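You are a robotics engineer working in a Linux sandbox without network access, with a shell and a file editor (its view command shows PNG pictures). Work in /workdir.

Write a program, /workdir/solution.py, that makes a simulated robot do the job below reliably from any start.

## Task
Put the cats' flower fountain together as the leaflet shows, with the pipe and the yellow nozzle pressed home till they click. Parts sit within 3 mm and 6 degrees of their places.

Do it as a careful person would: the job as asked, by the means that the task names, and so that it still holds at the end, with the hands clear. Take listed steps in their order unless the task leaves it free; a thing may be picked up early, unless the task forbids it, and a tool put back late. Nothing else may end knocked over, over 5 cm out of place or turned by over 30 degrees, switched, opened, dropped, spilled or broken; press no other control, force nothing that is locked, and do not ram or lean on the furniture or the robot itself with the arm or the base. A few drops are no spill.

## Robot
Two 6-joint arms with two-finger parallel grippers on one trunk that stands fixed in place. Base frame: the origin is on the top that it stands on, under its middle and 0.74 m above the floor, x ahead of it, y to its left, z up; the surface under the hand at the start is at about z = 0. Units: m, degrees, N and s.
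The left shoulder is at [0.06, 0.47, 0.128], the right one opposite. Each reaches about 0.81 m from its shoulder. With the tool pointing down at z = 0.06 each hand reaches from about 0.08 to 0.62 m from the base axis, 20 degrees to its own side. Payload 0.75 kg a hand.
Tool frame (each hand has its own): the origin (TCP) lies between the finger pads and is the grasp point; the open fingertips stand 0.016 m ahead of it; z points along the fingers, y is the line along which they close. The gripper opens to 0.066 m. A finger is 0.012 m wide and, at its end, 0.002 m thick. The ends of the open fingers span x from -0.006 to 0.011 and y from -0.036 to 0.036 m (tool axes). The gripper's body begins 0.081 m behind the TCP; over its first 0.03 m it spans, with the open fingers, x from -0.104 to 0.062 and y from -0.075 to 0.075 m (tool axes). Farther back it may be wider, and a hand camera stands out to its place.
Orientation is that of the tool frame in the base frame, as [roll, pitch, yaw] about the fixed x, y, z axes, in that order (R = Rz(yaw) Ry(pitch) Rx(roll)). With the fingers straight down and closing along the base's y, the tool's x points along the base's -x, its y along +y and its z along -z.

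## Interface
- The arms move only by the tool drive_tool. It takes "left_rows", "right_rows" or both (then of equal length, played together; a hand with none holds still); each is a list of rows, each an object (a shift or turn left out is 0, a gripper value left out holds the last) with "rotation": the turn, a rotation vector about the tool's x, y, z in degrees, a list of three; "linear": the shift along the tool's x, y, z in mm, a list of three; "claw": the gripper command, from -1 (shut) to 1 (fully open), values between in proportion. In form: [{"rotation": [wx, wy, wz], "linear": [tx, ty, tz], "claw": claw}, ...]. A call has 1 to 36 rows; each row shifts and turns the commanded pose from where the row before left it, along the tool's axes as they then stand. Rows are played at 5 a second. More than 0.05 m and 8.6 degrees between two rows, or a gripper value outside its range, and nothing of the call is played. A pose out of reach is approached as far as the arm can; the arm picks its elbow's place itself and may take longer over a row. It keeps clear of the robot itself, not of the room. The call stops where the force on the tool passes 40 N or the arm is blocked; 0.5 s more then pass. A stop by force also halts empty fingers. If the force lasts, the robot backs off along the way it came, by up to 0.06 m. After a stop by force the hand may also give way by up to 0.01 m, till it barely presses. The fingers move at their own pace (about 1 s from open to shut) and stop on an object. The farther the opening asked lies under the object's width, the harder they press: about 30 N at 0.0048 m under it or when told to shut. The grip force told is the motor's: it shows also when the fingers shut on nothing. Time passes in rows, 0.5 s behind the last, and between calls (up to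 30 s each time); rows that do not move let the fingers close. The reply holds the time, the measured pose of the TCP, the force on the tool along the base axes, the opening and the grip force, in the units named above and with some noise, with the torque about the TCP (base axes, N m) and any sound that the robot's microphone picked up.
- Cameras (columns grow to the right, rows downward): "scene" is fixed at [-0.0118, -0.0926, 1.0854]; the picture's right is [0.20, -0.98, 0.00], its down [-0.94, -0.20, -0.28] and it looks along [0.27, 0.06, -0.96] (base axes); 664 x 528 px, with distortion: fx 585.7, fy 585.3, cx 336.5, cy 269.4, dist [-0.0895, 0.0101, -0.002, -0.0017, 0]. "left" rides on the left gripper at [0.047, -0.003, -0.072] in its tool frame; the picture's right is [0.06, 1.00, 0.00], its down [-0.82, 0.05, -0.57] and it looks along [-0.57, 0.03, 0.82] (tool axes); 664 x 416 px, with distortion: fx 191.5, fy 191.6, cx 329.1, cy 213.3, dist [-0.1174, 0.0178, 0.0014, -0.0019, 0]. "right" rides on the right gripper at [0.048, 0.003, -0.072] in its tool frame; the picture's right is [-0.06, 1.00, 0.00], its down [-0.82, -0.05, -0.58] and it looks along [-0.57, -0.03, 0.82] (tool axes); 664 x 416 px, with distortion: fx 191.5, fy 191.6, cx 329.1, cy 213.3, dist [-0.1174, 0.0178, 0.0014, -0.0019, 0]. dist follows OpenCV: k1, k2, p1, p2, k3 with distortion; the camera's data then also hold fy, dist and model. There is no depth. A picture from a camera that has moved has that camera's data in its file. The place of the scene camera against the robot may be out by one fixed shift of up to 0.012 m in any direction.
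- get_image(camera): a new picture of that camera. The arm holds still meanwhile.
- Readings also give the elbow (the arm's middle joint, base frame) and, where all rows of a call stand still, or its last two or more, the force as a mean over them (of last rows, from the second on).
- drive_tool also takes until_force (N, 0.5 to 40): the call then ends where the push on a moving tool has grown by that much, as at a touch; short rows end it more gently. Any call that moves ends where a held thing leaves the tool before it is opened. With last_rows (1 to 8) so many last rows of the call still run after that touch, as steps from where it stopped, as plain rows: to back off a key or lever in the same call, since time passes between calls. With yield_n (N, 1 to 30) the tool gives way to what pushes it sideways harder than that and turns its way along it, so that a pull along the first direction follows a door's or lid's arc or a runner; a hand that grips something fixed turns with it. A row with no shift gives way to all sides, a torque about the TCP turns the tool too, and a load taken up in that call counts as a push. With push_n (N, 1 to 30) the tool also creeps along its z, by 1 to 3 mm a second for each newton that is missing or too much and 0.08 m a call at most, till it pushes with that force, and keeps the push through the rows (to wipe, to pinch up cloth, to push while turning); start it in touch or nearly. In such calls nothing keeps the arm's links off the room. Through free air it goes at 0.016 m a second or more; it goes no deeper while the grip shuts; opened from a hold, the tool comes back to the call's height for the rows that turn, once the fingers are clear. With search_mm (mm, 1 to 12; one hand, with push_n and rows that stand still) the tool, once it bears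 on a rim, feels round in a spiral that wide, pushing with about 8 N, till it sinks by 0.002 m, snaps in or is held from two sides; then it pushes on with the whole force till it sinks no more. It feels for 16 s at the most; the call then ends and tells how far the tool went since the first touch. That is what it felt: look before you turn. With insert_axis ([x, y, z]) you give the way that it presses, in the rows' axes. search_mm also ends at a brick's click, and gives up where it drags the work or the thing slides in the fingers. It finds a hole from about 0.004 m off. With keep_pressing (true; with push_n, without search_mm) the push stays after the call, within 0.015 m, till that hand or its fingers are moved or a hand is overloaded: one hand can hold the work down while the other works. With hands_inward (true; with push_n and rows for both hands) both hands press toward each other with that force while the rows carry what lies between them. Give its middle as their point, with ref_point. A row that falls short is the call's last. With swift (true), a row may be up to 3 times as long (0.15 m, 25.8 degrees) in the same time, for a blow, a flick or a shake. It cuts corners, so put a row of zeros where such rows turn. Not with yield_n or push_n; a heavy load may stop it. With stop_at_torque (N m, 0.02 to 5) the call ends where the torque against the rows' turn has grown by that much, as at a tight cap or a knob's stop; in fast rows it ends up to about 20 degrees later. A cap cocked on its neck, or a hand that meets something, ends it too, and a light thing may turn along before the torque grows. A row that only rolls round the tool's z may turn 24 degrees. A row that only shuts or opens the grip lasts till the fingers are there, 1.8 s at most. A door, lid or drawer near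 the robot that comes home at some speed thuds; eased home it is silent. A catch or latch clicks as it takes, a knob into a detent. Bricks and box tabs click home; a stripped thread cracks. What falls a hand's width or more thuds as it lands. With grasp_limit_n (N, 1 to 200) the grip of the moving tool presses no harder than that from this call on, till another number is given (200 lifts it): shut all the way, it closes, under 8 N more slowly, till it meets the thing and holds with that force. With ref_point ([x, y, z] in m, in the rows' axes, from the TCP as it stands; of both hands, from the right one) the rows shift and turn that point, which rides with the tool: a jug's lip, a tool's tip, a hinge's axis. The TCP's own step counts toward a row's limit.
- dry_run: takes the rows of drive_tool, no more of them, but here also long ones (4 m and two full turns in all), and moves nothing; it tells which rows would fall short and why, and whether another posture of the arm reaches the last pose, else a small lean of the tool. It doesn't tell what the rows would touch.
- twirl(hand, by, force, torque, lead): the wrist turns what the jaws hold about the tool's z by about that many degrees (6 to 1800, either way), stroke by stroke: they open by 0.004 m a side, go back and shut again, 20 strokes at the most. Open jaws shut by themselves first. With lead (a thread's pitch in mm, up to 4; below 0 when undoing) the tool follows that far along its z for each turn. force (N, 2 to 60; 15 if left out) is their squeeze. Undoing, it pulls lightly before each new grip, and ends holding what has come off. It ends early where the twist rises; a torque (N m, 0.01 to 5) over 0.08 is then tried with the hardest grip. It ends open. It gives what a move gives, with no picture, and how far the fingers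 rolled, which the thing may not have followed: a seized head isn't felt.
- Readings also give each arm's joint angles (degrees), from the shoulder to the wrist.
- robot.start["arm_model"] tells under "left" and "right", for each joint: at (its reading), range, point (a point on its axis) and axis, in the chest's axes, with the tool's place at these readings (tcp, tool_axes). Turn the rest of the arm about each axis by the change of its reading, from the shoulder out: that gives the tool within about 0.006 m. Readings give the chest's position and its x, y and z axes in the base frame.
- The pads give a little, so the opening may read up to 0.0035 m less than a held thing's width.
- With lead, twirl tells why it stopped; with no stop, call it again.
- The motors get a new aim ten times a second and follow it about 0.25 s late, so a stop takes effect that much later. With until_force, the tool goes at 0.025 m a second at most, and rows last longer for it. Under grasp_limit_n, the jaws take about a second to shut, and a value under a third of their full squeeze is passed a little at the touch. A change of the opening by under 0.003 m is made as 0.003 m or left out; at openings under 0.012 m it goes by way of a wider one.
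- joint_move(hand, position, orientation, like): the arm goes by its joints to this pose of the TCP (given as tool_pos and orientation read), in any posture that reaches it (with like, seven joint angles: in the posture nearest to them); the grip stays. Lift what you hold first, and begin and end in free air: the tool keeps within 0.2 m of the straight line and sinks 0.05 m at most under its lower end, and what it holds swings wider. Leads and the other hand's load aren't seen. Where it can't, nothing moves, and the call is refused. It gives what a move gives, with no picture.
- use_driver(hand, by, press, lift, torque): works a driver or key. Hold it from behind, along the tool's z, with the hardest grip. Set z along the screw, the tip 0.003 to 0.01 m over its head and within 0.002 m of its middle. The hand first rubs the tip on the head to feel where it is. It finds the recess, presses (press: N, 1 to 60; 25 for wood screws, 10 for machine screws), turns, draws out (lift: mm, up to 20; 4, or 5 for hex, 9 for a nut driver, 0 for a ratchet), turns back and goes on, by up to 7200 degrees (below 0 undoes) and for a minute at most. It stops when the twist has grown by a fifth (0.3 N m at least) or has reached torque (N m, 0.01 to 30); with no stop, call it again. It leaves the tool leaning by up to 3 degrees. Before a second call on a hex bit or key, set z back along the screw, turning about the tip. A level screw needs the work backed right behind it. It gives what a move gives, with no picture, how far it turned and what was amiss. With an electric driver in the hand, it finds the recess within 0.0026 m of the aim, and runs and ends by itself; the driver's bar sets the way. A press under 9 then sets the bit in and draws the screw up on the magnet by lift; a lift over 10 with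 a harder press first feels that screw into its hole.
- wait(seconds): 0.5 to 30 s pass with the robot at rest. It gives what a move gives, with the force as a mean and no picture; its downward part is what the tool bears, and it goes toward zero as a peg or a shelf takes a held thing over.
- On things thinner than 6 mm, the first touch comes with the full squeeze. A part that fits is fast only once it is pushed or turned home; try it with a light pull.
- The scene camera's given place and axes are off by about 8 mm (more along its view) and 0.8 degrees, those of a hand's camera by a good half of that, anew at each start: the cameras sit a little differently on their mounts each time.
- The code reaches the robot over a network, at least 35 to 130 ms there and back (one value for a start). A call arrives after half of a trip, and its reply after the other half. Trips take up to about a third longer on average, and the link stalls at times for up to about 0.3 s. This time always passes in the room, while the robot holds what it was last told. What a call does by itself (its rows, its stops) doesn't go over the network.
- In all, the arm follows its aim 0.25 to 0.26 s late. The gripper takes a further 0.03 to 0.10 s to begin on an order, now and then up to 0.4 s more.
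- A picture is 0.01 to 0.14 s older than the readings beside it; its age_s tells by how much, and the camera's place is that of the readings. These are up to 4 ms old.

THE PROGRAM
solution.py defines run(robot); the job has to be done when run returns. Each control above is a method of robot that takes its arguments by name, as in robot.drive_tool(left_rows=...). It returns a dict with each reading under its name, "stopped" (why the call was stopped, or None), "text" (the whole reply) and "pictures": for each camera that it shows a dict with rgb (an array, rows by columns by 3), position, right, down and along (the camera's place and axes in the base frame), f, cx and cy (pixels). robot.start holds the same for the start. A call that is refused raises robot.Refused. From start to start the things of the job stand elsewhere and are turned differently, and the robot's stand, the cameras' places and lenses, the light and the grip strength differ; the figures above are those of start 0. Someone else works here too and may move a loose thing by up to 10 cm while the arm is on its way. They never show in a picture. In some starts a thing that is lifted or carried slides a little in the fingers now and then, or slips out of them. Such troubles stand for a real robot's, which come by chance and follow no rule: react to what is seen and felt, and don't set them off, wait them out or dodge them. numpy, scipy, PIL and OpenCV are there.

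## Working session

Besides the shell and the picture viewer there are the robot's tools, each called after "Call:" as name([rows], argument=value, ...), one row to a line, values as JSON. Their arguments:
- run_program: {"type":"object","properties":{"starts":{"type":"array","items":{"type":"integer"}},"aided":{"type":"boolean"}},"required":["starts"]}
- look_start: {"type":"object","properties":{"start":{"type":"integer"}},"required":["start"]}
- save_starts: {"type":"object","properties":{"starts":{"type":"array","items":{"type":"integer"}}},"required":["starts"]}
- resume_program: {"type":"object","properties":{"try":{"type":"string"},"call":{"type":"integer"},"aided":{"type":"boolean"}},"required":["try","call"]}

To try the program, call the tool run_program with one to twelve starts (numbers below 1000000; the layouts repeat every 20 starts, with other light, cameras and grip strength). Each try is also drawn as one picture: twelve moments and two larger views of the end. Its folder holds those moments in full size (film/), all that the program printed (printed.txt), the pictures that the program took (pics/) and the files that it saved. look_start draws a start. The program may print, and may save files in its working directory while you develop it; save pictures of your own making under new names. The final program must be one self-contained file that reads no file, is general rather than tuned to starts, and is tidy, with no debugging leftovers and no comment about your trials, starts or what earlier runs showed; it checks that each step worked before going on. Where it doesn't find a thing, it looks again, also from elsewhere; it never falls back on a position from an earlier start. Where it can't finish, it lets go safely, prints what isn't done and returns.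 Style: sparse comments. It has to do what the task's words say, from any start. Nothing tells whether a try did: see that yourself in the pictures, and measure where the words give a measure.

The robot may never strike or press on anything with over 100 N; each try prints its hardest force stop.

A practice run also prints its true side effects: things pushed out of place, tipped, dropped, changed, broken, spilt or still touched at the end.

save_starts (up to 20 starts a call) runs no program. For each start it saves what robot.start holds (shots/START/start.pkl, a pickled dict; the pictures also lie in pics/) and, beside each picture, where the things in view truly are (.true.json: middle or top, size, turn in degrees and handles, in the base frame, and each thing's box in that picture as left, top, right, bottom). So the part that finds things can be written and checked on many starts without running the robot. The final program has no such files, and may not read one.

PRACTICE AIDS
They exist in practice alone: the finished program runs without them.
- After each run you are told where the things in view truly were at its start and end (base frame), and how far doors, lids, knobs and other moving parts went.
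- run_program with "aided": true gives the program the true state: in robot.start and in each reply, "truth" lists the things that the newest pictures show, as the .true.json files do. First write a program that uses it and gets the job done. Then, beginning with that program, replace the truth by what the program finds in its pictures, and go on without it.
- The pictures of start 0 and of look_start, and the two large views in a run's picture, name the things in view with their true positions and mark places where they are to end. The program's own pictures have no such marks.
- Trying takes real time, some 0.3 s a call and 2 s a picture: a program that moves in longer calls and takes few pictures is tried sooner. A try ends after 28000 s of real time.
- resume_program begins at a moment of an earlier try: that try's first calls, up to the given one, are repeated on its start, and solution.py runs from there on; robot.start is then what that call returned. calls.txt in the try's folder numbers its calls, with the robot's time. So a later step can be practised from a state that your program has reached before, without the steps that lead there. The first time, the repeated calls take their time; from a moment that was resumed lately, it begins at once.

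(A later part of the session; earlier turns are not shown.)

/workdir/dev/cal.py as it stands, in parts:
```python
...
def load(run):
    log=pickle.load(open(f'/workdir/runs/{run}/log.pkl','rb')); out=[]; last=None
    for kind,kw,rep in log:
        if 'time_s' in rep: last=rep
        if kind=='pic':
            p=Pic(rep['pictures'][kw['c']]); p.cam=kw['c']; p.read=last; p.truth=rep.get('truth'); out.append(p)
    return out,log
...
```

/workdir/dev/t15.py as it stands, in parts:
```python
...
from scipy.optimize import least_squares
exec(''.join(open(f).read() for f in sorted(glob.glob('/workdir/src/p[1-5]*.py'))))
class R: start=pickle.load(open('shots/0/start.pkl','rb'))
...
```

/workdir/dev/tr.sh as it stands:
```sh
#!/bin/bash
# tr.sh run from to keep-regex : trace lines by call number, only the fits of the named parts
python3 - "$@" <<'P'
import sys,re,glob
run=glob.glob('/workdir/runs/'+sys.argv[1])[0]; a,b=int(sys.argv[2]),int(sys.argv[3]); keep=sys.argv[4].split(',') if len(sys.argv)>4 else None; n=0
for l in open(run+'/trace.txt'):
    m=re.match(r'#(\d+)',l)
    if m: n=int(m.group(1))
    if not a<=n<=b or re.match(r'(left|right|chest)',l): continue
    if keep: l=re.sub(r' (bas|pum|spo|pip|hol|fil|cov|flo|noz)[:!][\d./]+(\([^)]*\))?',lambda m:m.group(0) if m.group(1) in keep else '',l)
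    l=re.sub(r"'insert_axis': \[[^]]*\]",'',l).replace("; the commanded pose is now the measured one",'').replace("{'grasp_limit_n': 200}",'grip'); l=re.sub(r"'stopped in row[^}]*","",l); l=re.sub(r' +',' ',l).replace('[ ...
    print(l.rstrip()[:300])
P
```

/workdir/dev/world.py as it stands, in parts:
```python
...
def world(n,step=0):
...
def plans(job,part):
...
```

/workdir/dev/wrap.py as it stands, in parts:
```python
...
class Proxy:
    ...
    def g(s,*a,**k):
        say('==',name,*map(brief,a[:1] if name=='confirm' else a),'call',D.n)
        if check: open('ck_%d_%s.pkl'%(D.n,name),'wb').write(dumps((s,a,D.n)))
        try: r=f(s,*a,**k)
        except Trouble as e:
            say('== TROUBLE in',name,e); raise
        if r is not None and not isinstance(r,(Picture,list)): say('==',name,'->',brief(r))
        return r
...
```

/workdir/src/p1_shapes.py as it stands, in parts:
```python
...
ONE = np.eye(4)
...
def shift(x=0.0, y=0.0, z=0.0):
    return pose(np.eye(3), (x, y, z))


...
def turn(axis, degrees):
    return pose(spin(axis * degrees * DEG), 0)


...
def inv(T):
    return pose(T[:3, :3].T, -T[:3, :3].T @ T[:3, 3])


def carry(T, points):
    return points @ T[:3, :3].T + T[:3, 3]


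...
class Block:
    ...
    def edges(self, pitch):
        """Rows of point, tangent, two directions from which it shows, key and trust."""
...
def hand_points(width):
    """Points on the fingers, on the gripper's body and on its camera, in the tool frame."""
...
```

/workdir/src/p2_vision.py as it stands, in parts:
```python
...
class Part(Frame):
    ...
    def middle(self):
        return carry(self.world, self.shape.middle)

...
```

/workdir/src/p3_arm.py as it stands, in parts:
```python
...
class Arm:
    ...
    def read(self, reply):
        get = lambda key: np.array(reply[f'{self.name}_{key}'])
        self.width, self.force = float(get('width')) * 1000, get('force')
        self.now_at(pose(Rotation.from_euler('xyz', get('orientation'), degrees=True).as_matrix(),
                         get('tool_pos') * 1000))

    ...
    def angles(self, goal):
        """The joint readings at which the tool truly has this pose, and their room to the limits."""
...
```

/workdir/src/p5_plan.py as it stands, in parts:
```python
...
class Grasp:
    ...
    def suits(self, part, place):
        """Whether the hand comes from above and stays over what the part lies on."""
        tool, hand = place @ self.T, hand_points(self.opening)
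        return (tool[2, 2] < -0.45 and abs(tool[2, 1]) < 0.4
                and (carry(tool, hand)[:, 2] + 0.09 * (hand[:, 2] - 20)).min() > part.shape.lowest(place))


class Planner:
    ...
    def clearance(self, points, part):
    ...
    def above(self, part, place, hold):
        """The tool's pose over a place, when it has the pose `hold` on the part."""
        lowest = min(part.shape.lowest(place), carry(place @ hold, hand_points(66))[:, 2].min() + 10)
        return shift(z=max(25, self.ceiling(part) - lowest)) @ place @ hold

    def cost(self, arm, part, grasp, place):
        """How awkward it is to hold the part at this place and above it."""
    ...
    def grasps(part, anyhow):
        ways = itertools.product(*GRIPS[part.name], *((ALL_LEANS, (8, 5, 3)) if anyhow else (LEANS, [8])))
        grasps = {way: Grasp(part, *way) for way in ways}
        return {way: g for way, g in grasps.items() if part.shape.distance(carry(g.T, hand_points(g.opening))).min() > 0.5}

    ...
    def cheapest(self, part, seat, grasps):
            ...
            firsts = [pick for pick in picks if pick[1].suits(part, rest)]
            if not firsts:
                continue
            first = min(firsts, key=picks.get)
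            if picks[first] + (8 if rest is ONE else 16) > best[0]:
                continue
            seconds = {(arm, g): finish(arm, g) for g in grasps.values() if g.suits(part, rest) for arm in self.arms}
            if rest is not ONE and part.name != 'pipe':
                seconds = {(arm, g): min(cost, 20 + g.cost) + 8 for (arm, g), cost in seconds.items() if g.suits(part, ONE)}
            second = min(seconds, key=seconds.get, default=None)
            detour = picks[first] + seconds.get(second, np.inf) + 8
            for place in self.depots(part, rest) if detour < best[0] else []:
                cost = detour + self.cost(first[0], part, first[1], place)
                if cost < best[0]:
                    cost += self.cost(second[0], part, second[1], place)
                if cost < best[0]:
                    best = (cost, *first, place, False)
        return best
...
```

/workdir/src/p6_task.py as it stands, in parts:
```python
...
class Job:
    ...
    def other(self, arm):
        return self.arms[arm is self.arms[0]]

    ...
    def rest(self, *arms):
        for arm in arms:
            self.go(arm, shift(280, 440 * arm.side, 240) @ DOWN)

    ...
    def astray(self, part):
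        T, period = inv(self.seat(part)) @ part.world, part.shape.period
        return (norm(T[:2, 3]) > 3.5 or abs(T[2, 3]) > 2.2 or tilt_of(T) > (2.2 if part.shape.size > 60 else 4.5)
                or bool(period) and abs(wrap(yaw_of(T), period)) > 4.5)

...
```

```bash
cd /workdir; export OMP_NUM_THREADS=1; python3 dev/sum.py '021_*'; python3 dev/end.py '021_*'; cat dev/end.py; cat /tmp/o1
```

```text
127: |pum@28... i |spo@64.. i |pip@104... i... i feel snap(17.6) |hol@163..... i.... i. i |fil@258.... i |fil@296 DOWN |fil@322... i |cov@360... i |flo@414.... i |noz@463.. i snap(13.5) end 510
128: |pum@25 DOWN |pum@50. i. i feel |spo@91 DOWN |spo@117.... i |pip@158.... i snap(17.5) |hol@208.... i |fil@267... i |fil@304.. i |cov@340.. i |flo@394.... i |noz@443... i snap(23.2) end 493
129: |pum@29 DOWN |pum@53... i |spo@94 DOWN |spo@120.. i |pip@157..... i snap(22.4) |hol@210 T218<the holder is not where it was> |hol@218 RECOVER218 cT.... i |fil@286.... i |fil@323... i... i feel |cov@367..... i |flo@425.. i |noz@472.. i snap(20.2) end 519
130: |pum@25.. i |spo@64. i |pip@101... i snap(26.1) |hol@151... i |fil@210. i |fil@243.. i |cov@277.. i |flo@330.. i |noz@375. i snap(16.9) end 421
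131: |pum@25 DOWN |pum@49.... i UNSEATED92 |pum@92. i |spo@131 DOWN |spo@157... i |pip@199.. i. i snap(27.1) |hol@251... i |fil@308... i |fil@345.. i |cov@382.. i.. i |flo@445 T452<the flower is not where it was> |flo@452 RECOVER452 cT..... i |noz@511..... i snap(13.8) end 566
132: |pum@25 DOWN |pum@50.. i |spo@87... i |pip@124.. i snap(19.2) |hol@173.. i |fil@232. i |fil@265.. i |cov@298..... i |flo@354..... i |noz@401... i snap(20.9) end 450
135: |pum@25 DOWN |pum@49.... i |spo@87 DOWN |spo@112. i |pip@147.. i snap(16.2) |hol@196. i |fil@253.... i |fil@289.. i |cov@320..... i.... i |flo@396... i |noz@438... i snap(16.0) end 488
136: |pum@25.. i.... i feel |spo@69 DOWN |spo@93. i |pip@128.. i. i snap(16.1) |hol@188... i |fil@248. i |fil@281.. i |cov@317..... i |flo@372... i |noz@419.... i snap(19.4) end 468
138: |pum@27 DOWN |pum@51. i |spo@86 DOWN |spo@111.. i |pip@147. i snap(22.1) |hol@190.. i |fil@253.. i |fil@289. i |cov@321..... i |flo@378. i |noz@417... i snap(15.1) end 468
139: |pum@27... i... i feel |spo@74 DOWN |spo@100..... i |pip@139.. i snap(19.8) |hol@190.... i |fil@252.... i |fil@290.. i |cov@326.... i |flo@383.. i |noz@428... i snap(18.8) end 477
140: |pum@27..... i |spo@66..... i |pip@107... i snap(20.8) |hol@158..... i |fil@221 T228<the filter is not where it was> |fil@228 RECOVER228 cT..... i |fil@273. i |cov@307.... i |flo@362.. i |noz@408..... i snap(21.5) end 461
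141: |pum@27..... i |spo@65.... i |pip@102... i snap(22.8) |hol@152.. i |fil@208... i |fil@245. i |cov@282..... i |flo@338..... i |noz@386.. i snap(15.4) end 432
021_start127 snaps 2 
021_start128 snaps 2  nozzle(-1 -0 0 y0 t3)
021_start129 snaps 2  nozzle(1 1 0 y0 t3) filter+(-1 3 0 y1 t0)
021_start130 snaps 2  nozzle(0 0 0 y0 t3)
021_start131 snaps 2 
021_start132 snaps 2 
021_start135 snaps 2 
021_start136 snaps 2 
021_start138 snaps 2 
021_start139 snaps 2 
021_start140 snaps 2 
021_start141 snaps 2 
# end.py glob: last true pose of each part against its seat
import sys,glob,pickle,numpy as np
NAMES={'fountain basin':'basin','fountain pump':'pump','intake sponge':'sponge','filter holder':'holder','carbon filter':'filter','fountain cover':'cover','fountain flower':'flower','riser pipe':'pipe','yellow nozzle':'nozzle'}
SE={'pump':(8,0,26.5,360),'sponge':(47,0,21,180),'pipe':(0,0,85,0),'holder':(0,0,67.7,180),'filter':(56.5,0,70,180),'cover':(0,0,93,180),'flower':(0,0,116,0),'nozzle':(0,0,135,0)}
for run in sorted(glob.glob('/workdir/runs/'+sys.argv[1])):
    L=pickle.load(open(run+'/log.pkl','rb')); B=None; last={}; snaps=0
    for k,kw,r in L:
        snaps+=str(r.get('heard')).count('snap')
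        if k!='get_image': continue
        for t in r.get('truth',[]):
            if t['name']=='fountain basin': B=t
        for t in r.get('truth',[]):
            n=NAMES.get(t['name'])
            if n in SE and B:
                a=np.radians(B['yaw']); d=(np.array(t['centre'])-B['centre'])*1e3; x,y=d[0]*np.cos(a)+d[1]*np.sin(a),-d[0]*np.sin(a)+d[1]*np.cos(a); s=SE[n]
                key=n
                if n=='filter':
                    if np.hypot(x,y)>110: continue
                    key+='+-'[int(x<0)]; x=abs(x)
                last[key]=(x-s[0],y-s[1],t['centre'][2]*1e3-s[2],(t['yaw']-B['yaw']+s[3]/2)%s[3]-s[3]/2 if s[3] else 0,t['tilt'])
    bad=[k+'(%.0f %.0f %.0f y%.0f t%d)'%v for k,v in last.items() if np.linalg.norm(v[:3])>2.6 or abs(v[3])>3 or v[4]>2]
    print(run[-12:],'snaps',snaps,'' if len(last)==9 else 'only %d'%len(last),*bad)
17 pump basin [ 377.00   17.00   26.00] u [ 0.00  0.00 -1.00] yaw 0 basin-local [ 34.00 -54.00]  NONE
2 pump tray [ 342.00  137.00   25.00] u [ 0.00  0.00 -1.00] yaw 0 basin-local [-33.00 183.00]  NONE
5 pump basin [283.00 -10.00  26.00] u [ 0.00  0.00 -1.00] yaw 0 basin-local [ 45.00  34.00]  NONE
3 pump tray [ 286.00  327.00   22.00] u [ 0.00  1.00  0.00] yaw 72 basin-local [-66.00 361.00]  NONE
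18 pump basin [340.00 -52.00  26.00] u [-1.00  0.00  0.00] yaw 26 basin-local [-44.00  44.00]  NONE
7 pump basin [ 318.00  113.00   26.00] u [ 0.00  0.00 -1.00] yaw 0 basin-local [-53.00 -20.00]  NONE
12 pump basin [ 302.00   16.00   23.00] u [ 0.00  1.00  0.00] yaw 110 basin-local [-65.00  -7.00]  NONE
0 7 of 25
6 sponge table [ 277.00  208.00   17.00] u [ 0.00  1.00  0.00] yaw 88 basin-local [-144.00  -34.00]  NONE
8 sponge basin [ 370.00   16.00   17.00] u [ 1.00  0.00  0.00] yaw 12 basin-local [-3.00 45.00]  NONE
3 sponge basin [ 335.00    7.00   17.00] u [ 1.00  0.00  0.00] yaw 89 basin-local [ 16.00  48.00]  NONE
3 sponge basin [ 316.00   21.00   23.00] u [ 0.00  1.00  0.00] yaw 65 basin-local [-4.00 60.00]  NONE
5 sponge tray [ 325.00   97.00   16.00] u [ 1.00  0.00  0.00] yaw 0 basin-local [150.00 -11.00]  NONE
1 5 of 25
7 0 of 25
17 pipe basin [401.00 -91.00  12.00] u [ 0.00  1.00  0.00] yaw -117 basin-local [-5.00 50.00]  NONE
9 pipe table [ 294.00   88.00    6.00] u [ 0.00  1.00  0.00] yaw 89 basin-local [  84.00  104.00]  NONE
8 pipe table [ 320.00   78.00    6.00] u [ 0.00  1.00  0.00] yaw 88 basin-local [-54.00 106.00]  NONE
13 pipe basin [398.00 -83.00  12.00] u [ 0.00  1.00  0.00] yaw 171 basin-local [-55.00  14.00]  NONE
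2 pipe table [ 358.00   71.00    6.00] u [ 0.00  1.00  0.00] yaw 70 basin-local [-11.00 119.00]  NONE
18 pipe table [ 310.00   28.00    6.00] u [ 0.00  1.00  0.00] yaw 91 basin-local [-100.00  109.00]  NONE
2 pipe basin [ 334.00    9.00   12.00] u [ 0.00  1.00  0.00] yaw -115 basin-local [-28.00  55.00]  NONE
16 pipe table [ 306.00   80.00    6.00] u [ 0.00  1.00  0.00] yaw 107 basin-local [  13.00 -119.00]  NONE
10 pipe table [ 330.00  105.00    6.00] u [ 0.00  1.00  0.00] yaw 89 basin-local [129.00 -13.00]  NONE
12 pipe basin [ 306.00   20.00   12.00] u [ 0.00  1.00  0.00] yaw -87 basin-local [-71.00  -5.00]  NONE
17 pipe tray [ 277.00  156.00   11.00] u [ 0.00  1.00  0.00] yaw -53 basin-local [ 152.00 -178.00]  NONE
10 pipe basin [339.00  -3.00  12.00] u [ 0.00  1.00  0.00] yaw 170 basin-local [ 22.00 -33.00]  NONE
6 pipe table [ 327.00  193.00    6.00] u [ 0.00  1.00  0.00] yaw 73 basin-local [-137.00   18.00]  NONE
2 13 of 30
18 nozzle basin [315.00 -93.00  98.00] u [ 0.00  0.00 -1.00] yaw 0 basin-local [-54.00  -4.00]  NONE
1 nozzle basin [319.00  -4.00  98.00] u [ 0.00  0.00 -1.00] yaw 0 basin-local [-47.00  -6.00]  NONE
3 nozzle table [ 372.00   66.00   10.00] u [ 0.00  1.00  0.00] yaw 81 basin-local [  47.00  110.00]  NONE
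17 nozzle basin [ 395.00   13.00   98.00] u [ 0.00  0.00 -1.00] yaw 0 basin-local [ 15.00 -53.00]  NONE
12 nozzle tray [ 386.00  128.00   15.00] u [ 0.00  1.00  0.00] yaw -41 basin-local [-201.00   29.00]  NONE
11 nozzle basin [ 409.00 -103.00   98.00] u [ 0.00  0.00 -1.00] yaw 0 basin-local [ 13.00 -32.00]  NONE
10 nozzle table [ 350.00   94.00    9.00] u [ 0.00  0.00 -1.00] yaw 0 basin-local [120.00 -33.00]  NONE
8 nozzle table [ 369.00   91.00    9.00] u [ 0.00  0.00 -1.00] yaw 0 basin-local [ -5.00 120.00]  NONE
16 nozzle basin [ 359.00   30.00   98.00] u [ 0.00  0.00 -1.00] yaw 0 basin-local [-30.00 -60.00]  NONE
1 nozzle basin [ 309.00   30.00   98.00] u [ 0.00  0.00 -1.00] yaw 0 basin-local [-52.00 -41.00]  NONE
6 nozzle table [ 346.00  180.00    9.00] u [ 0.00  0.00 -1.00] yaw 0 basin-local [-126.00   39.00]  NONE
18 nozzle table [ 376.00   27.00    9.00] u [ 0.00  0.00 -1.00] yaw 0 basin-local [-38.00 130.00]  NONE
19 nozzle tray [ 338.00  152.00   15.00] u [ 0.00  1.00  0.00] yaw 36 basin-local [ 122.00  142.00]  NONE
9 nozzle table [ 337.00  106.00   10.00] u [ 0.00  1.00  0.00] yaw 80 basin-local [ 128.00   92.00]  NONE
8 14 of 30
```

```bash
cd /workdir; grep -l "slipped" runs/01[3-7]*/trace.txt runs/021*/trace.txt; for r in 013_start113 013_start117 013_start103; do grep -n -B14 -m1 -E "slipped|left the tool" runs/$r/trace.txt | cut -c1-140 | grep -v -E "^[0-9]+-(left|right|chest)"; echo; done; dev/tr.sh 021_start131 74 112 pum | cut -c1-170
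```

```text
runs/013_start114/trace.txt
runs/013_start117/trace.txt

265-== insert pipe left [left,right] 0 call 178
266-#179 t366.0 l 5  [401.8 -40.7  96.8] F [ 0.9 -1.9  2.5] w10.9  
267-#180 t367.8 l 6  [401.4 -40.9  93.5] F [ 0.0 -0.1  2.4] w10.9  
268-#181 t369.6 l 6  [402.0 -40.2  89.5] F [-4.4  5.1  1.0] w10.9  
269-#182 t371.2 l 5  [401.2 -40.1  86.5] F [ 3.3 -3.5  3.4] w10.9  
270-#183 t372.7 l 5  [401.5 -40.2  85.1] F [ 0.1  0.5  2.5] w10.9  
271-#184 t374.5 l 6  [402.3 -40.9  84.1] F [-1.5  2.8  4.0] w10.9  
272-#185 t376.7 l 8  [402.6 -41.3  83.8] F [-2.7  3.4  4.6] w10.9  
273-== press pipe left call 185
274-#186 t378.2 l 5  [402.1 -40.7  84.0] F [-1.0 -0.1  6.6] w10.9  
275-#187 t379.8 l 5  [401.4 -39.7  83.8] F [ 2.7 -5.5 12.2] w10.9  
276-#188 t381.4 l 5  [400.7 -38.2  83.1] F [ 3.1 -2.7 15.4] w10.9  
277-#189 t382.9 l 5  [399.3 -36.6  82.4] F [-1.6  3.2 17.0] w10.9  
278-#190 t384.5 l 5  [397.5 -32.9  76.9] F [-1.7  2.7 19.0] w10.9  
279:#191 t386.2 l 5  [390.4 -23.6  54.1] F [ 1.0 -1.6  0.9] w0.0 stopped in row 4 (left hand): the held thing left the tool; the commanded p


#74 t141.4 r 8 [378.2 -107.5 50.8] F [0.7 1.5 2.3] w33.0
 miss [0.4 1.3 1.3]
#75 t143.6 r 8 [378.2 -109.1 50.0] F [1.1 2.9 2.7] w33.0
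 miss [0.5 -0.4 0.5]
== insert pump right [right] 0 call 75
#76 t145.2 r 5 [378.1 -108.9 47.4] F [0.9 0.8 3.2] w33.0
#77 t146.8 r 5 [378.8 -107.6 46.1] F [-6.8 -8.0 -0.3] w33.0
#78 t148.6 r 6 [378.2 -108.5 41.4] F [-0.9 0.6 3.2] w33.0
#79 t150.2 r 5 [378.1 -108.3 38.3] F [-0.1 0.5 3.0] w33.0
#80 t151.8 r 5 [378.0 -108.5 35.9] F [0.3 -0.5 4.9] w33.0
#81 t153.4 r 5 [378.0 -108.2 35.9] F [-8.0 -9.1 4.9] w33.0
#82 RIGHT pum:0.78/92/1.1(7.5 9.9 -2.3 y0.1 t1/1)
== insert -> True
== release right basin call 82
#83 t155.1 r 4 [378.0 -108.1 35.9] F [5.8 6.5 2.3] w33.0
#84 t156.5 r 3 grip [378.9 -107.0 36.4] F [0.6 1.9 -1.0] w48.0
#85 t158.7 r 8 [379.4 -106.4 65.1] F [0.3 0.0 -4.7] w48.0
#86 RIGHT pum:0.90/115/0.7(7.6 10.3 -3.3 y0.9 t0/0)
#87 t161.1 r 7 [379.8 -106.0 138.9] F [-0.6 -0.2 -4.3] w48.0
#88 RIGHT pum:0.71/117/1.4(7.7 10.0 -3.0 y0.8 t0/0)
== seated pump [pic,pic] call 88
#89 t164.9 r 13 [361.6 -134.1 152.5] F [6.6 7.8 1.6] w48.0
#90 RIGHT pum:0.87/115/1.1(7.9 9.8 -3.0 y0.9 t0/0)
#91 t167.3 r 7 [345.5 -152.6 144.7] F [6.2 7.3 0.7] w48.0
#92 RIGHT pum:0.84/116/1.8(8.0 9.7 -2.7 y0.9 t0/0)
== seated -> False
== advance -> False
== advance pump call 92
== fetch pump call 92
== plan pump [385.1 -101.9 6.1]/96 call 92
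#93 t171.2 r 13 [384.4 -108.0 154.3] F [-8.1 -9.9 -2.3] w48.0
#94 t172.6 r 3 grip [384.1 -107.6 154.4] F [-4.7 -6.4 -1.2] w54.0
#95 RIGHT pum:0.81/116/1.8(8.1 9.5 -2.5 y0.9 t0/0)
#96 t175.6 r 9 [380.2 -112.1 79.6] F [1.6 0.8 3.3] w54.0
#97 RIGHT pum:0.78/118/1.7(8.1 9.4 -2.6 y0.9 t0/0)
#98 t177.5 r 5 [381.9 -109.9 47.2] F [1.0 0.9 3.2] w54.0
#99 RIGHT pum:0.65/106/1.2(8.1 9.4 -2.7 y0.8 t0/0)
#100 t179.7 r 5 [381.1 -108.5 35.4] F [-0.9 0.1 3.8] w54.0
#101 RIGHT pum:0.72/97/1.5(8.1 9.5 -2.7 y0.8 t0/0)
#102 t181.6 r 3 [380.7 -110.8 33.3] F [7.6 10.8 -2.1] w54.0
#103 t182.8 r 3 [381.1 -110.4 34.5] F [2.1 3.6 -3.6] w54.0
#104 RIGHT pum:0.69/101/1.3(8.1 9.5 -2.7 y0.9 t0/0)
#105 t185.3 r 3 grip [381.3 -110.2 35.0] F [1.2 3.4 -0.1] w39.0
#106 t187.5 r 8 [380.6 -111.3 57.4] F [0.2 0.5 -5.8] w39.0
#107 RIGHT pum:0.68/101/0.7(8.2 9.3 -2.3 y0.9 t1/0)
#108 t190.3 r 8 [380.0 -111.1 153.2] F [2.1 0.6 -5.0] w39.0
== plan pump [385.2 -101.9 6.0]/96 call 108
== put pump right call 108
#109 RIGHT pum:0.81/99/1.2(9.0 8.9 -1.7 y-0.1 t1/0)
#110 t195.1 r 14 [381.8 -110.4 63.7] F [1.4 1.0 3.8] w39.0
#111 RIGHT pum:0.72/99/0.7(9.0 8.8 -1.9 y0.8 t0/1)
#112 t197.4 r 4 [378.7 -110.5 52.0] F [1.7 0.2 2.4] w39.0
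```

```bash
cd /workdir; for r in 013_start114; do grep -n -B12 -A3 -m1 -E "slipped|left the tool" runs/$r/trace.txt | cut -c1-200 | grep -v -E "^[0-9]+-(left|right|chest)"; echo; done; python3 - <<'P'
import pickle,glob
for f in sorted(glob.glob('/workdir/runs/0*/log.pkl')):
    try: L=pickle.load(open(f,'rb'))
    except: continue
    for i,(k,kw,r) in enumerate(L):
        if r.get('stopped') or r.get('heard') not in (None,'snap'):
            if '018' not in f: print(f[14:26],i+1,r.get('heard'),str(r.get('stopped'))[:90])
P
```

```text
712-#450 t913.4 l 7  [402.2 -65.3  89.3] F [ 1.4 -3.2  4.8] w11.0  
713-#451 t915.6 l 8  [400.9 -65.3  85.8] F [ 1.0 -2.9  3.5] w11.0  
714-#452 t917.9 l 8  [401.5 -65.6  84.3] F [-7.0  9.7 -0.4] w11.0  
715-#453 t920.3 l 9  [401.5 -66.1  81.1] F [-1.2  1.9  3.6] w11.0  
716-#454 t922.5 l 8  [402.1 -66.7  80.8] F [ 2.1 -4.9  7.1] w11.0  
717-== press pipe left call 454
718-#455 t924.1 l 5  [401.5 -65.9  80.7] F [-4.7  7.6  5.4] w11.0  
719-#456 t925.7 l 5  [401.0 -65.4  80.7] F [-0.4  1.1  9.1] w11.0  
720-#457 t927.3 l 5  [399.8 -63.8  80.2] F [ 1.4 -0.9 13.7] w11.0  
721-#458 t929.0 l 5  [398.4 -61.6  79.3] F [ 2.5 -2.2 17.8] w11.0  
722-#459 t930.6 l 5  [396.3 -55.9  75.8] F [ 1.6 -1.3 19.2] w11.0  
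723-#460 t932.2 l 5  [394.8 -49.4  68.7] F [ 4.3 -5.4 20.9] w11.3  
724:#461 t933.6 l 5  [383.5 -37.0  32.3] F [ 3.6 -3.9  2.5] w0.0 stopped in row 3 (left hand): the held thing left the tool; the commanded pose is now the measured one 
725-#462 t935.2 l 5  [383.5 -37.1  32.5] F [ 5.8 -8.8 -0.8] w0.0  
726-== TROUBLE in insert the pipe has slipped out of the fingers
727-== TROUBLE in put the pipe has slipped out of the fingers

013_start108 39 None stopped in row 4 (left hand): the force on the tool passed its limit at 40 N (the readings
013_start112 59 None stopped in row 5 (left hand): it sank and bears again, or is held from two sides; the comm
013_start113 611 pop None
013_start114 90 None stopped in row 5 (right hand): it sank and bears again, or is held from two sides; the com
013_start114 122 None stopped in row 5 (right hand): it sank and bears again, or is held from two sides; the com
013_start114 254 None stopped in row 5 (right hand): it sank and bears again, or is held from two sides; the com
013_start114 461 None stopped in row 3 (left hand): the held thing left the tool; the commanded pose is now the 
013_start115 229 None stopped in row 5 (right hand): it sank and bears again, or is held from two sides; the com
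013_start116 439 snap, snap None
013_start117 191 None stopped in row 4 (left hand): the held thing left the tool; the commanded pose is now the 
021_start127 146 None stopped in row 5 (left hand): it sank and bears again, or is held from two sides; the comm
021_start128 84 None stopped in row 5 (right hand): it sank and bears again, or is held from two sides; the com
021_start136 62 None stopped in row 5 (left hand): it sank and bears again, or is held from two sides; the comm
021_start139 64 None stopped in row 5 (left hand): it sank and bears again, or is held from two sides; the comm
```

```bash
cd /workdir; python3 - <<'P'
def sub(p,a,b,c=1):
    p='/workdir/src/'+p; s=open(p).read(); assert s.count(a)>=1,(p,a); open(p,'w').write(s.replace(a,b) if c==0 else s.replace(a,b,c))
sub('p6_task.py',"or abs(T[2, 3]) > 2.2 or tilt_of","or not -4.5 < T[2, 3] < 2.2 or tilt_of")
P
cd dev; cat > t20.py <<'P'
# why no plan: best gaps
from world import *
rng=np.random.default_rng(1)
for step in map(int,sys.argv[1].split(',')):
  for k in range(int(sys.argv[2])):
    n=rng.integers(20); job=world(n,step); part=job.steps[step]; a,b=part.middle,job.basin.middle
    while True:
        xy=a+(b-a)*np.clip(rng.uniform(-0.2,1.3),0,1)+rng.normal(0,20,3); rest=part.shape.rests[rng.integers(1,len(part.shape.rests))]
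        T=shift(xy[0],xy[1],0)@turn(Z,rng.uniform(0,360))@rest; where='table'
        if any(abs(carry(inv(t.world),T[:3,3])[:2]).max()<145 for t in job.trays): T=shift(z=5)@T; where='tray'
        if abs(carry(inv(job.basin.world),T[:3,3])[:2]/(100,80)).max()<1: T=shift(z=6 if step<7 else 89.5)@T; where='basin'
        if job.planner.clearance(carry(T,np.vstack([part.shape.hull,part.shape.edges[:,:3]]))+3*Z,part)>0.5: break
    part.T=T; r=plans(job,part)
    if 'NONE' in r:
        P=job.planner; G=[g for g in P.grasps(part,True).values() if g.suits(part,T)]
        o=sorted([(P.clearance(carry(T@g.T,hand_points(g.opening)),part),a.name[0],g.height,g.yaw,g.lean,g.depth,P.cost(a,part,g,T)) for g in G for a in job.arms if min(a.angles(T@g.T)[1],a.angles(P.above(part,T,g.T))[1])>3],reverse=True)
        print(n,part.name,where,part.middle.round(),'u',T[2,:3].round(1),'bl',carry(inv(job.basin.world),part.middle)[:2].round(),r,len(G),len(o),['%.0f %s(%d,%d,%d,%d) %.0f'%x for x in o[:3]],flush=True)
P
export OMP_NUM_THREADS=1; python3 t20.py 0,1 20 > /tmp/o1 2>&1 & python3 t20.py 2,8 20 > /tmp/o2 2>&1; wait; cat /tmp/o1 /tmp/o2 | sed 's/\.00//g; s/  */ /g'
```

```text
9 pump basin [238 -83 26] u [-1 0 0] bl [-66 4] NONE 50 61 ['-1 r(24,0,90,5) inf', '-1 r(24,180,-90,3) inf', '-1 r(24,180,-60,5) inf']
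9 pump table [ 270 83 20] u [ 1 0 0] bl [ 61 115] NONE 50 75 ['-0 l(24,180,90,3) inf', '-1 r(24,0,-75,5) inf', '-1 l(24,0,-75,5) inf']
0 pump tray [ 235 310 25] u [ 0 0 -1] bl [ 350 -156] NONE 84 75 ['16 l(24,0,-165,3) 7', '14 l(24,0,-165,5) 5', '14 l(24,180,-180,5) 13']
6 pump tray [ 286 432 26] u [ 0 0 -1] bl [-366 -60] NONE 84 84 ['9 l(24,270,-165,3) 7', '9 l(24,270,-150,3) 8', '9 l(24,270,-180,3) 5']
10 pump tray [ 270 327 26] u [ 0 0 -1] bl [ 343 70] NONE 84 57 ['9 l(24,90,-165,3) 7', '8 l(24,90,-165,5) 5', '7 l(24,90,-165,8) 3']
7 pump basin [ 300 118 26] u [ 0 0 -1] bl [-56 -39] NONE 84 93 ['-0 l(24,180,-165,5) inf', '-0 l(24,270,-165,5) inf', '-0 l(24,90,-180,5) inf']
4 pump tray [ 260 292 26] u [ 0 0 -1] bl [ 400 78] NONE 84 84 ['21 l(24,180,-180,3) 6', '20 l(24,180,-165,3) 7', '19 l(24,180,-180,5) 4']
16 sponge table [ 345 112 11] u [ 1 0 0] bl [ -31 -144] NONE 42 33 ['-2 l(26,180,120,3) inf', '-2 l(26,0,-120,3) inf', '-2 l(26,180,135,3) inf']
19 sponge basin [ 280 29 23] u [ 0 1 0] bl [ 12 62] NONE 48 78 ['-0 r(26,270,75,8) inf', '-0 l(26,270,75,8) inf', '-1 r(26,270,90,8) inf']
14 sponge basin [400 -30 23] u [ 0 1 0] bl [ -1 -42] NONE 48 39 ['0 r(26,90,-90,3) inf', '0 r(26,90,-90,5) inf', '0 r(26,270,90,3) inf']
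6 sponge tray [ 236 362 16] u [ 1 0 0] bl [-289 -99] NONE 42 42 ['1 l(26,0,-90,3) inf', '-0 l(26,180,90,3) inf', '-1 l(26,0,-75,3) inf']
10 sponge basin [261 -4 17] u [ 1 0 0] bl [ 14 45] NONE 42 42 ['-1 r(26,180,60,5) inf', '-1 r(26,0,-90,3) inf', '-1 l(26,0,-90,3) inf']
4 sponge basin [ 364 -132 17] u [ 1 0 0] bl [-21 -41] NONE 42 57 ['0 r(26,0,-90,3) inf', '0 r(26,0,-90,5) inf', '0 r(26,180,90,3) inf']
7 sponge basin [ 313 125 17] u [ 1 0 0] bl [-65 -28] NONE 42 54 ['-0 l(26,0,-90,8) inf', '-1 l(26,0,-60,3) inf', '-1 l(26,180,105,3) inf']
13 sponge basin [327 -1 17] u [ 1 0 0] bl [ 27 -58] NONE 42 48 ['-1 r(26,180,135,5) inf', '-1 r(26,180,105,8) inf', '-1 l(26,0,-52,3) inf']
9 pipe table [ 251 74 6] u [ 0 1 0] bl [ 41 119] NONE 52 78 ['0 r(82,270,60,3) inf', '0 l(82,270,60,3) inf', '-0 r(82,90,-60,3) inf']
17 pipe tray [ 310 136 11] u [ 0 1 0] bl [ 117 -162] NONE 52 64 ['1 l(38,90,-90,5) inf', '1 l(38,270,90,5) inf', '0 l(38,90,-105,3) inf']
5 pipe basin [ 301 17 12] u [ 0 1 0] bl [ 71 16] NONE 52 79 ['-1 r(38,90,-120,3) inf', '-1 l(38,90,-120,3) inf', '-1 l(82,270,60,3) inf']
15 pipe basin [ 334 -132 12] u [ 0 1 0] bl [-37 -31] NONE 52 52 ['1 r(38,90,-90,3) inf', '1 r(52,90,-90,3) inf', '0 r(66,90,-90,3) inf']
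18 pipe basin [354 -59 12] u [ 0 1 0] bl [-29 42] NONE 52 67 ['-0 r(82,90,-90,3) inf', '-0 r(52,270,90,3) inf', '-0 r(82,270,105,3) inf']
0 pipe table [ 297 61 6] u [ 0 1 0] bl [132 -20] NONE 52 67 ['-1 l(66,270,75,3) inf', '-1 l(38,90,-90,5) inf', '-1 l(52,270,90,5) inf']
1 pipe basin [ 264 24 12] u [ 0 1 0] bl [-10 -56] NONE 52 84 ['-1 r(82,270,105,3) inf', '-1 l(82,270,105,3) inf', '-1 r(66,90,-90,3) inf']
15 pipe table [ 335 20 6] u [ 0 1 0] bl [-29 121] NONE 52 72 ['-1 l(38,90,-90,5) inf', '-1 r(38,90,-75,3) inf', '-1 l(38,90,-75,3) inf']
4 pipe table [ 291 17 6] u [ 0 1 0] bl [ 126 37] NONE 52 90 ['-1 r(66,270,75,3) inf', '-1 l(66,270,75,3) inf', '-1 r(66,270,90,5) inf']
0 nozzle tray [ 354 143 15] u [ 0 1 0] bl [ 148 -119] NONE 66 39 ['13 l(12,270,105,3) 6', '13 l(12,90,-105,3) 13', '13 l(12,90,-120,3) 17']
13 nozzle basin [353 -17 98] u [ 0 0 -1] bl [ -1 -46] NONE 168 159 ['3 r(12,255,-180,3) 16', '3 r(12,240,-180,3) 16', '3 r(12,225,-180,3) 16']
1 nozzle basin [ 309 47 98] u [ 0 0 -1] bl [-59 -56] NONE 168 187 ['3 l(12,345,-180,3) 10', '3 l(12,330,-180,3) 10', '3 l(12,315,-180,3) 10']
9 nozzle tray [ 351 166 14] u [ 0 0 -1] bl [ 176 130] NONE 168 152 ['10 l(12,105,-180,3) 6', '10 l(12,90,-180,3) 6', '10 l(12,75,-180,3) 9']
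15 nozzle tray [ 372 105 14] u [ 0 0 -1] bl [ 13 205] NONE 168 154 ['10 l(12,105,-180,3) 5', '10 l(12,90,-180,3) 6', '10 l(12,75,-180,3) 6']
17 nozzle basin [ 371 2 98] u [ 0 0 -1] bl [ 38 -38] NONE 168 105 ['2 r(12,255,165,3) 20', '2 r(12,30,165,3) 18', '2 r(12,15,165,3) 14']
14 nozzle basin [360 -90 98] u [ 0 0 -1] bl [ 40 17] NONE 168 157 ['3 r(12,210,-180,3) 11', '3 r(12,30,-180,3) 10', '3 r(12,195,-180,3) 19']
11 nozzle table [ 414 2 10] u [ 0 1 0] bl [118 -47] NONE 66 34 ['-0 l(12,255,120,3) inf', '-1 l(12,270,135,5) inf', '-1 l(12,75,-120,3) inf']
11 nozzle tray [ 356 93 14] u [ 0 0 -1] bl [ 214 3] NONE 168 156 ['10 l(12,135,-180,3) 5', '10 l(12,315,-180,3) 6', '9 l(12,315,165,3) 7']
8 nozzle basin [ 367 34 98] u [ 0 0 -1] bl [-6 63] NONE 168 151 ['3 l(12,345,-180,3) 13', '3 l(12,330,-180,3) 13', '3 l(12,315,-180,3) 12']
11 nozzle basin [414 -97 98] u [ 0 0 -1] bl [ 19 -38] NONE 168 130 ['3 r(12,210,-180,3) 10', '3 r(12,195,-180,3) 10', '3 r(12,30,-180,3) 13']
2 nozzle tray [ 387 165 14] u [ 0 0 -1] bl [ 8 215] NONE 168 147 ['10 l(12,90,-180,3) 15', '10 l(12,75,-180,3) 7', '10 l(12,345,-180,3) 5']
8 nozzle basin [ 388 16 98] u [ 0 0 -1] bl [ 15 46] NONE 168 90 ['2 r(12,120,165,3) 20', '2 l(12,315,165,3) 19', '2 l(12,300,165,3) 14']
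```

```bash
cd /workdir; python3 - <<'P'
def sub(p,a,b,c=1):
    p='/workdir/src/'+p; s=open(p).read(); assert s.count(a)>=1,(p,a); open(p,'w').write(s.replace(a,b) if c==0 else s.replace(a,b,c))
sub('p5_plan.py','''                seconds = {(arm, g): min(cost, 20 + g.cost) + 8 for (arm, g), cost in seconds.items() if g.suits(part, ONE)}
''','''                righter = [other for other in part.shape.rests if other[2, 2] > rest[2, 2] + 0.1]
                seconds = {(arm, g): min(cost, 20 - 30 * rest[2, 2].clip(None, 0) + g.cost) + 8
                           for (arm, g), cost in seconds.items() if any(g.suits(part, other) for other in righter)}
''')
P
cd dev; export OMP_NUM_THREADS=1; python3 t20.py 0 20 > /tmp/o1 2>&1 & python3 t20.py 8 20 > /tmp/o2 2>&1; wait; cat /tmp/o1 /tmp/o2 | sed 's/\.00//g; s/  */ /g'; python3 - <<'P'
from world import *
for step in (0,8):
  job=world(3,step); p=job.steps[step]
  for yaw in (0,50):
    p.T=shift(200,0,0)@turn(Z,yaw)@p.shape.rests[-1]; print(plans(job,p))
P
```

```text
9 pump basin [238 -83 26] u [-1 0 0] bl [-66 4] NONE 50 61 ['-1 r(24,0,90,5) inf', '-1 r(24,180,-90,3) inf', '-1 r(24,180,-60,5) inf']
9 pump table [ 270 83 20] u [ 1 0 0] bl [ 61 115] NONE 50 75 ['-0 l(24,180,90,3) inf', '-1 r(24,0,-75,5) inf', '-1 l(24,0,-75,5) inf']
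7 pump basin [ 300 118 26] u [ 0 0 -1] bl [-56 -39] NONE 84 93 ['-0 l(24,180,-165,5) inf', '-0 l(24,270,-165,5) inf', '-0 l(24,90,-180,5) inf']
9 nozzle table [ 345 88 9] u [ 0 0 -1] bl [ 124 72] NONE 168 161 ['4 l(12,345,-165,3) 10', '4 l(12,330,-165,3) 10', '4 l(12,315,-165,3) 10']
7 nozzle basin [ 277 19 98] u [ 0 0 -1] bl [ 45 -48] NONE 168 248 ['3 r(12,330,-180,3) 13', '3 r(12,315,-180,3) 13', '3 r(12,300,-180,3) 13']
13 nozzle basin [326 -39 98] u [ 0 0 -1] bl [ 23 -20] NONE 168 176 ['2 r(12,345,165,3) 14', '2 l(12,345,165,3) 25', '2 r(12,150,-165,3) 13']
12 nozzle tray [ 398 128 15] u [ 0 1 0] bl [-205 40] NONE 66 75 ['4 l(12,285,120,3) 17', '3 l(12,285,90,3) 16', '3 l(12,285,105,3) 16']
1 nozzle table [ 353 89 9] u [ 0 0 -1] bl [-118 -75] NONE 168 158 ['4 l(12,345,-165,3) 11', '4 l(12,330,-165,3) 10', '4 l(12,315,-165,3) 10']
15 nozzle tray [ 367 71 14] u [ 0 0 -1] bl [ 6 171] NONE 168 150 ['10 l(12,345,-180,3) 5', '10 l(12,330,-180,3) 5', '10 l(12,315,-180,3) 5']
15 nozzle tray [ 367 56 14] u [ 0 0 -1] bl [ 5 156] NONE 168 143 ['8 l(12,120,-165,3) 6', '8 l(12,120,-150,3) 8', '7 l(12,300,165,3) 7']
9 nozzle basin [262 -94 98] u [ 0 0 -1] bl [-54 -20] NONE 168 185 ['3 r(12,315,-180,3) 13', '3 r(12,300,-180,3) 10', '3 r(12,195,-180,3) 10']
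18 nozzle table [ 382 16 9] u [ 0 0 -1] bl [-29 121] NONE 168 96 ['4 l(12,240,165,3) 11', '4 l(12,225,165,3) 10', '4 l(12,210,165,3) 11']
4 nozzle basin [303 -56 98] u [ 0 0 -1] bl [ 53 23] NONE 168 186 ['3 r(12,270,-180,3) 10', '3 r(12,255,-180,3) 10', '3 r(12,240,-180,3) 10']
13 nozzle basin [340 -3 98] u [ 0 0 -1] bl [ 15 -58] NONE 168 188 ['3 r(12,345,-180,3) 19', '3 r(12,330,-180,3) 19', '3 r(12,315,-180,3) 19']
9 nozzle tray [ 365 143 14] u [ 0 0 -1] bl [ 173 103] NONE 168 149 ['7 l(12,330,-150,3) 8', '7 l(12,330,-165,3) 7', '6 l(12,150,165,3) 8']
14 nozzle table [ 368 80 9] u [ 0 0 -1] bl [ 29 -153] NONE 168 157 ['5 l(12,345,-180,3) 8', '5 l(12,330,-180,3) 8', '5 l(12,315,-180,3) 8']
 | r(24,0,165,8)>150,-160 t180 | r(24,270,142,8)>160,-138 t90 | r(24,90,-45,8)>150,-200 t0 | r(24,0,0,8)>SEAT
 NONE
 NONE
 NONE
```

```bash
cd /workdir; cat dev/crop.py; dev/tr.sh 018_start123 575 600 noz | grep -E "LEFT|SCENE" | cut -c1-80
```

```text
# crop.py run:n:part[:halfmm] ...   raw crops around a part
from snap import *
ims=[]
for spec in sys.argv[1:]:
    run,n,name,*h=spec.split(':'); run=[os.path.basename(r) for r in glob.glob('/workdir/runs/'+run.replace('_','_start'))][0]
    e,cam,_=get(run,int(n),'t' if numbers(run,'t') else 's'); p=e.shoot(cam); part=[q for q in e.parts if q.name==name][0]
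    T=e.belief.expect(part,cam)[0]; uv=p.project(carry(T,part.shape.hull)); c=(uv.min(0)+uv.max(0))/2; S=400; s=S/2/max((uv.max(0)-uv.min(0)).max()/2*(float(h[0]) if h else 1.3)+6,18)
    M=np.array([[s,0,S/2-s*c[0]],[0,s,S/2-s*c[1]]]); im=cv2.warpAffine(np.ascontiguousarray(e.robot.rep['pictures'][cam.name]['rgb'][...,::-1]),M,(S,S),flags=cv2.INTER_CUBIC)
    cv2.putText(im,spec,(4,14),0,.5,(0,0,255),1); ims.append(im)
mont(ims,4)
#576 SCENE
#578 LEFT
#580 LEFT
#582 LEFT
#583 LEFT noz:0.92/41/0.6(8.0 -0.9 -1.1 y0.0 t82/90)
#587 LEFT noz!0.46/19/1.6(8.2 -0.9 -1.5 y0.0 t90/90)
#589 LEFT noz:0.61/32/0.9(7.6 -0.8 -0.4 y0.0 t90/90)
#591 LEFT noz:0.56/46/1.2(7.7 -0.8 -0.2 y0.0 t89/90)
#593 LEFT noz:0.52/46/1.6(7.7 -0.8 0.1 y0.0 t89/90)
#598 LEFT noz:0.55/46/0.7(7.7 -0.8 0.3 y0.0 t89/90)
```

```bash
cd /workdir/dev; export OMP_NUM_THREADS=1; python3 crop.py 018_123:583:nozzle:1.6 018_123:589:nozzle:1.6 018_123:591:nozzle:1.6 018_123:593:nozzle:1.6 018_123:607:nozzle:1.6 018_123:781:nozzle:1.6 018_123:785:nozzle:1.6 018_123:787:nozzle:1.6 2>&1 | tail -3
```

```text
(no output)
```

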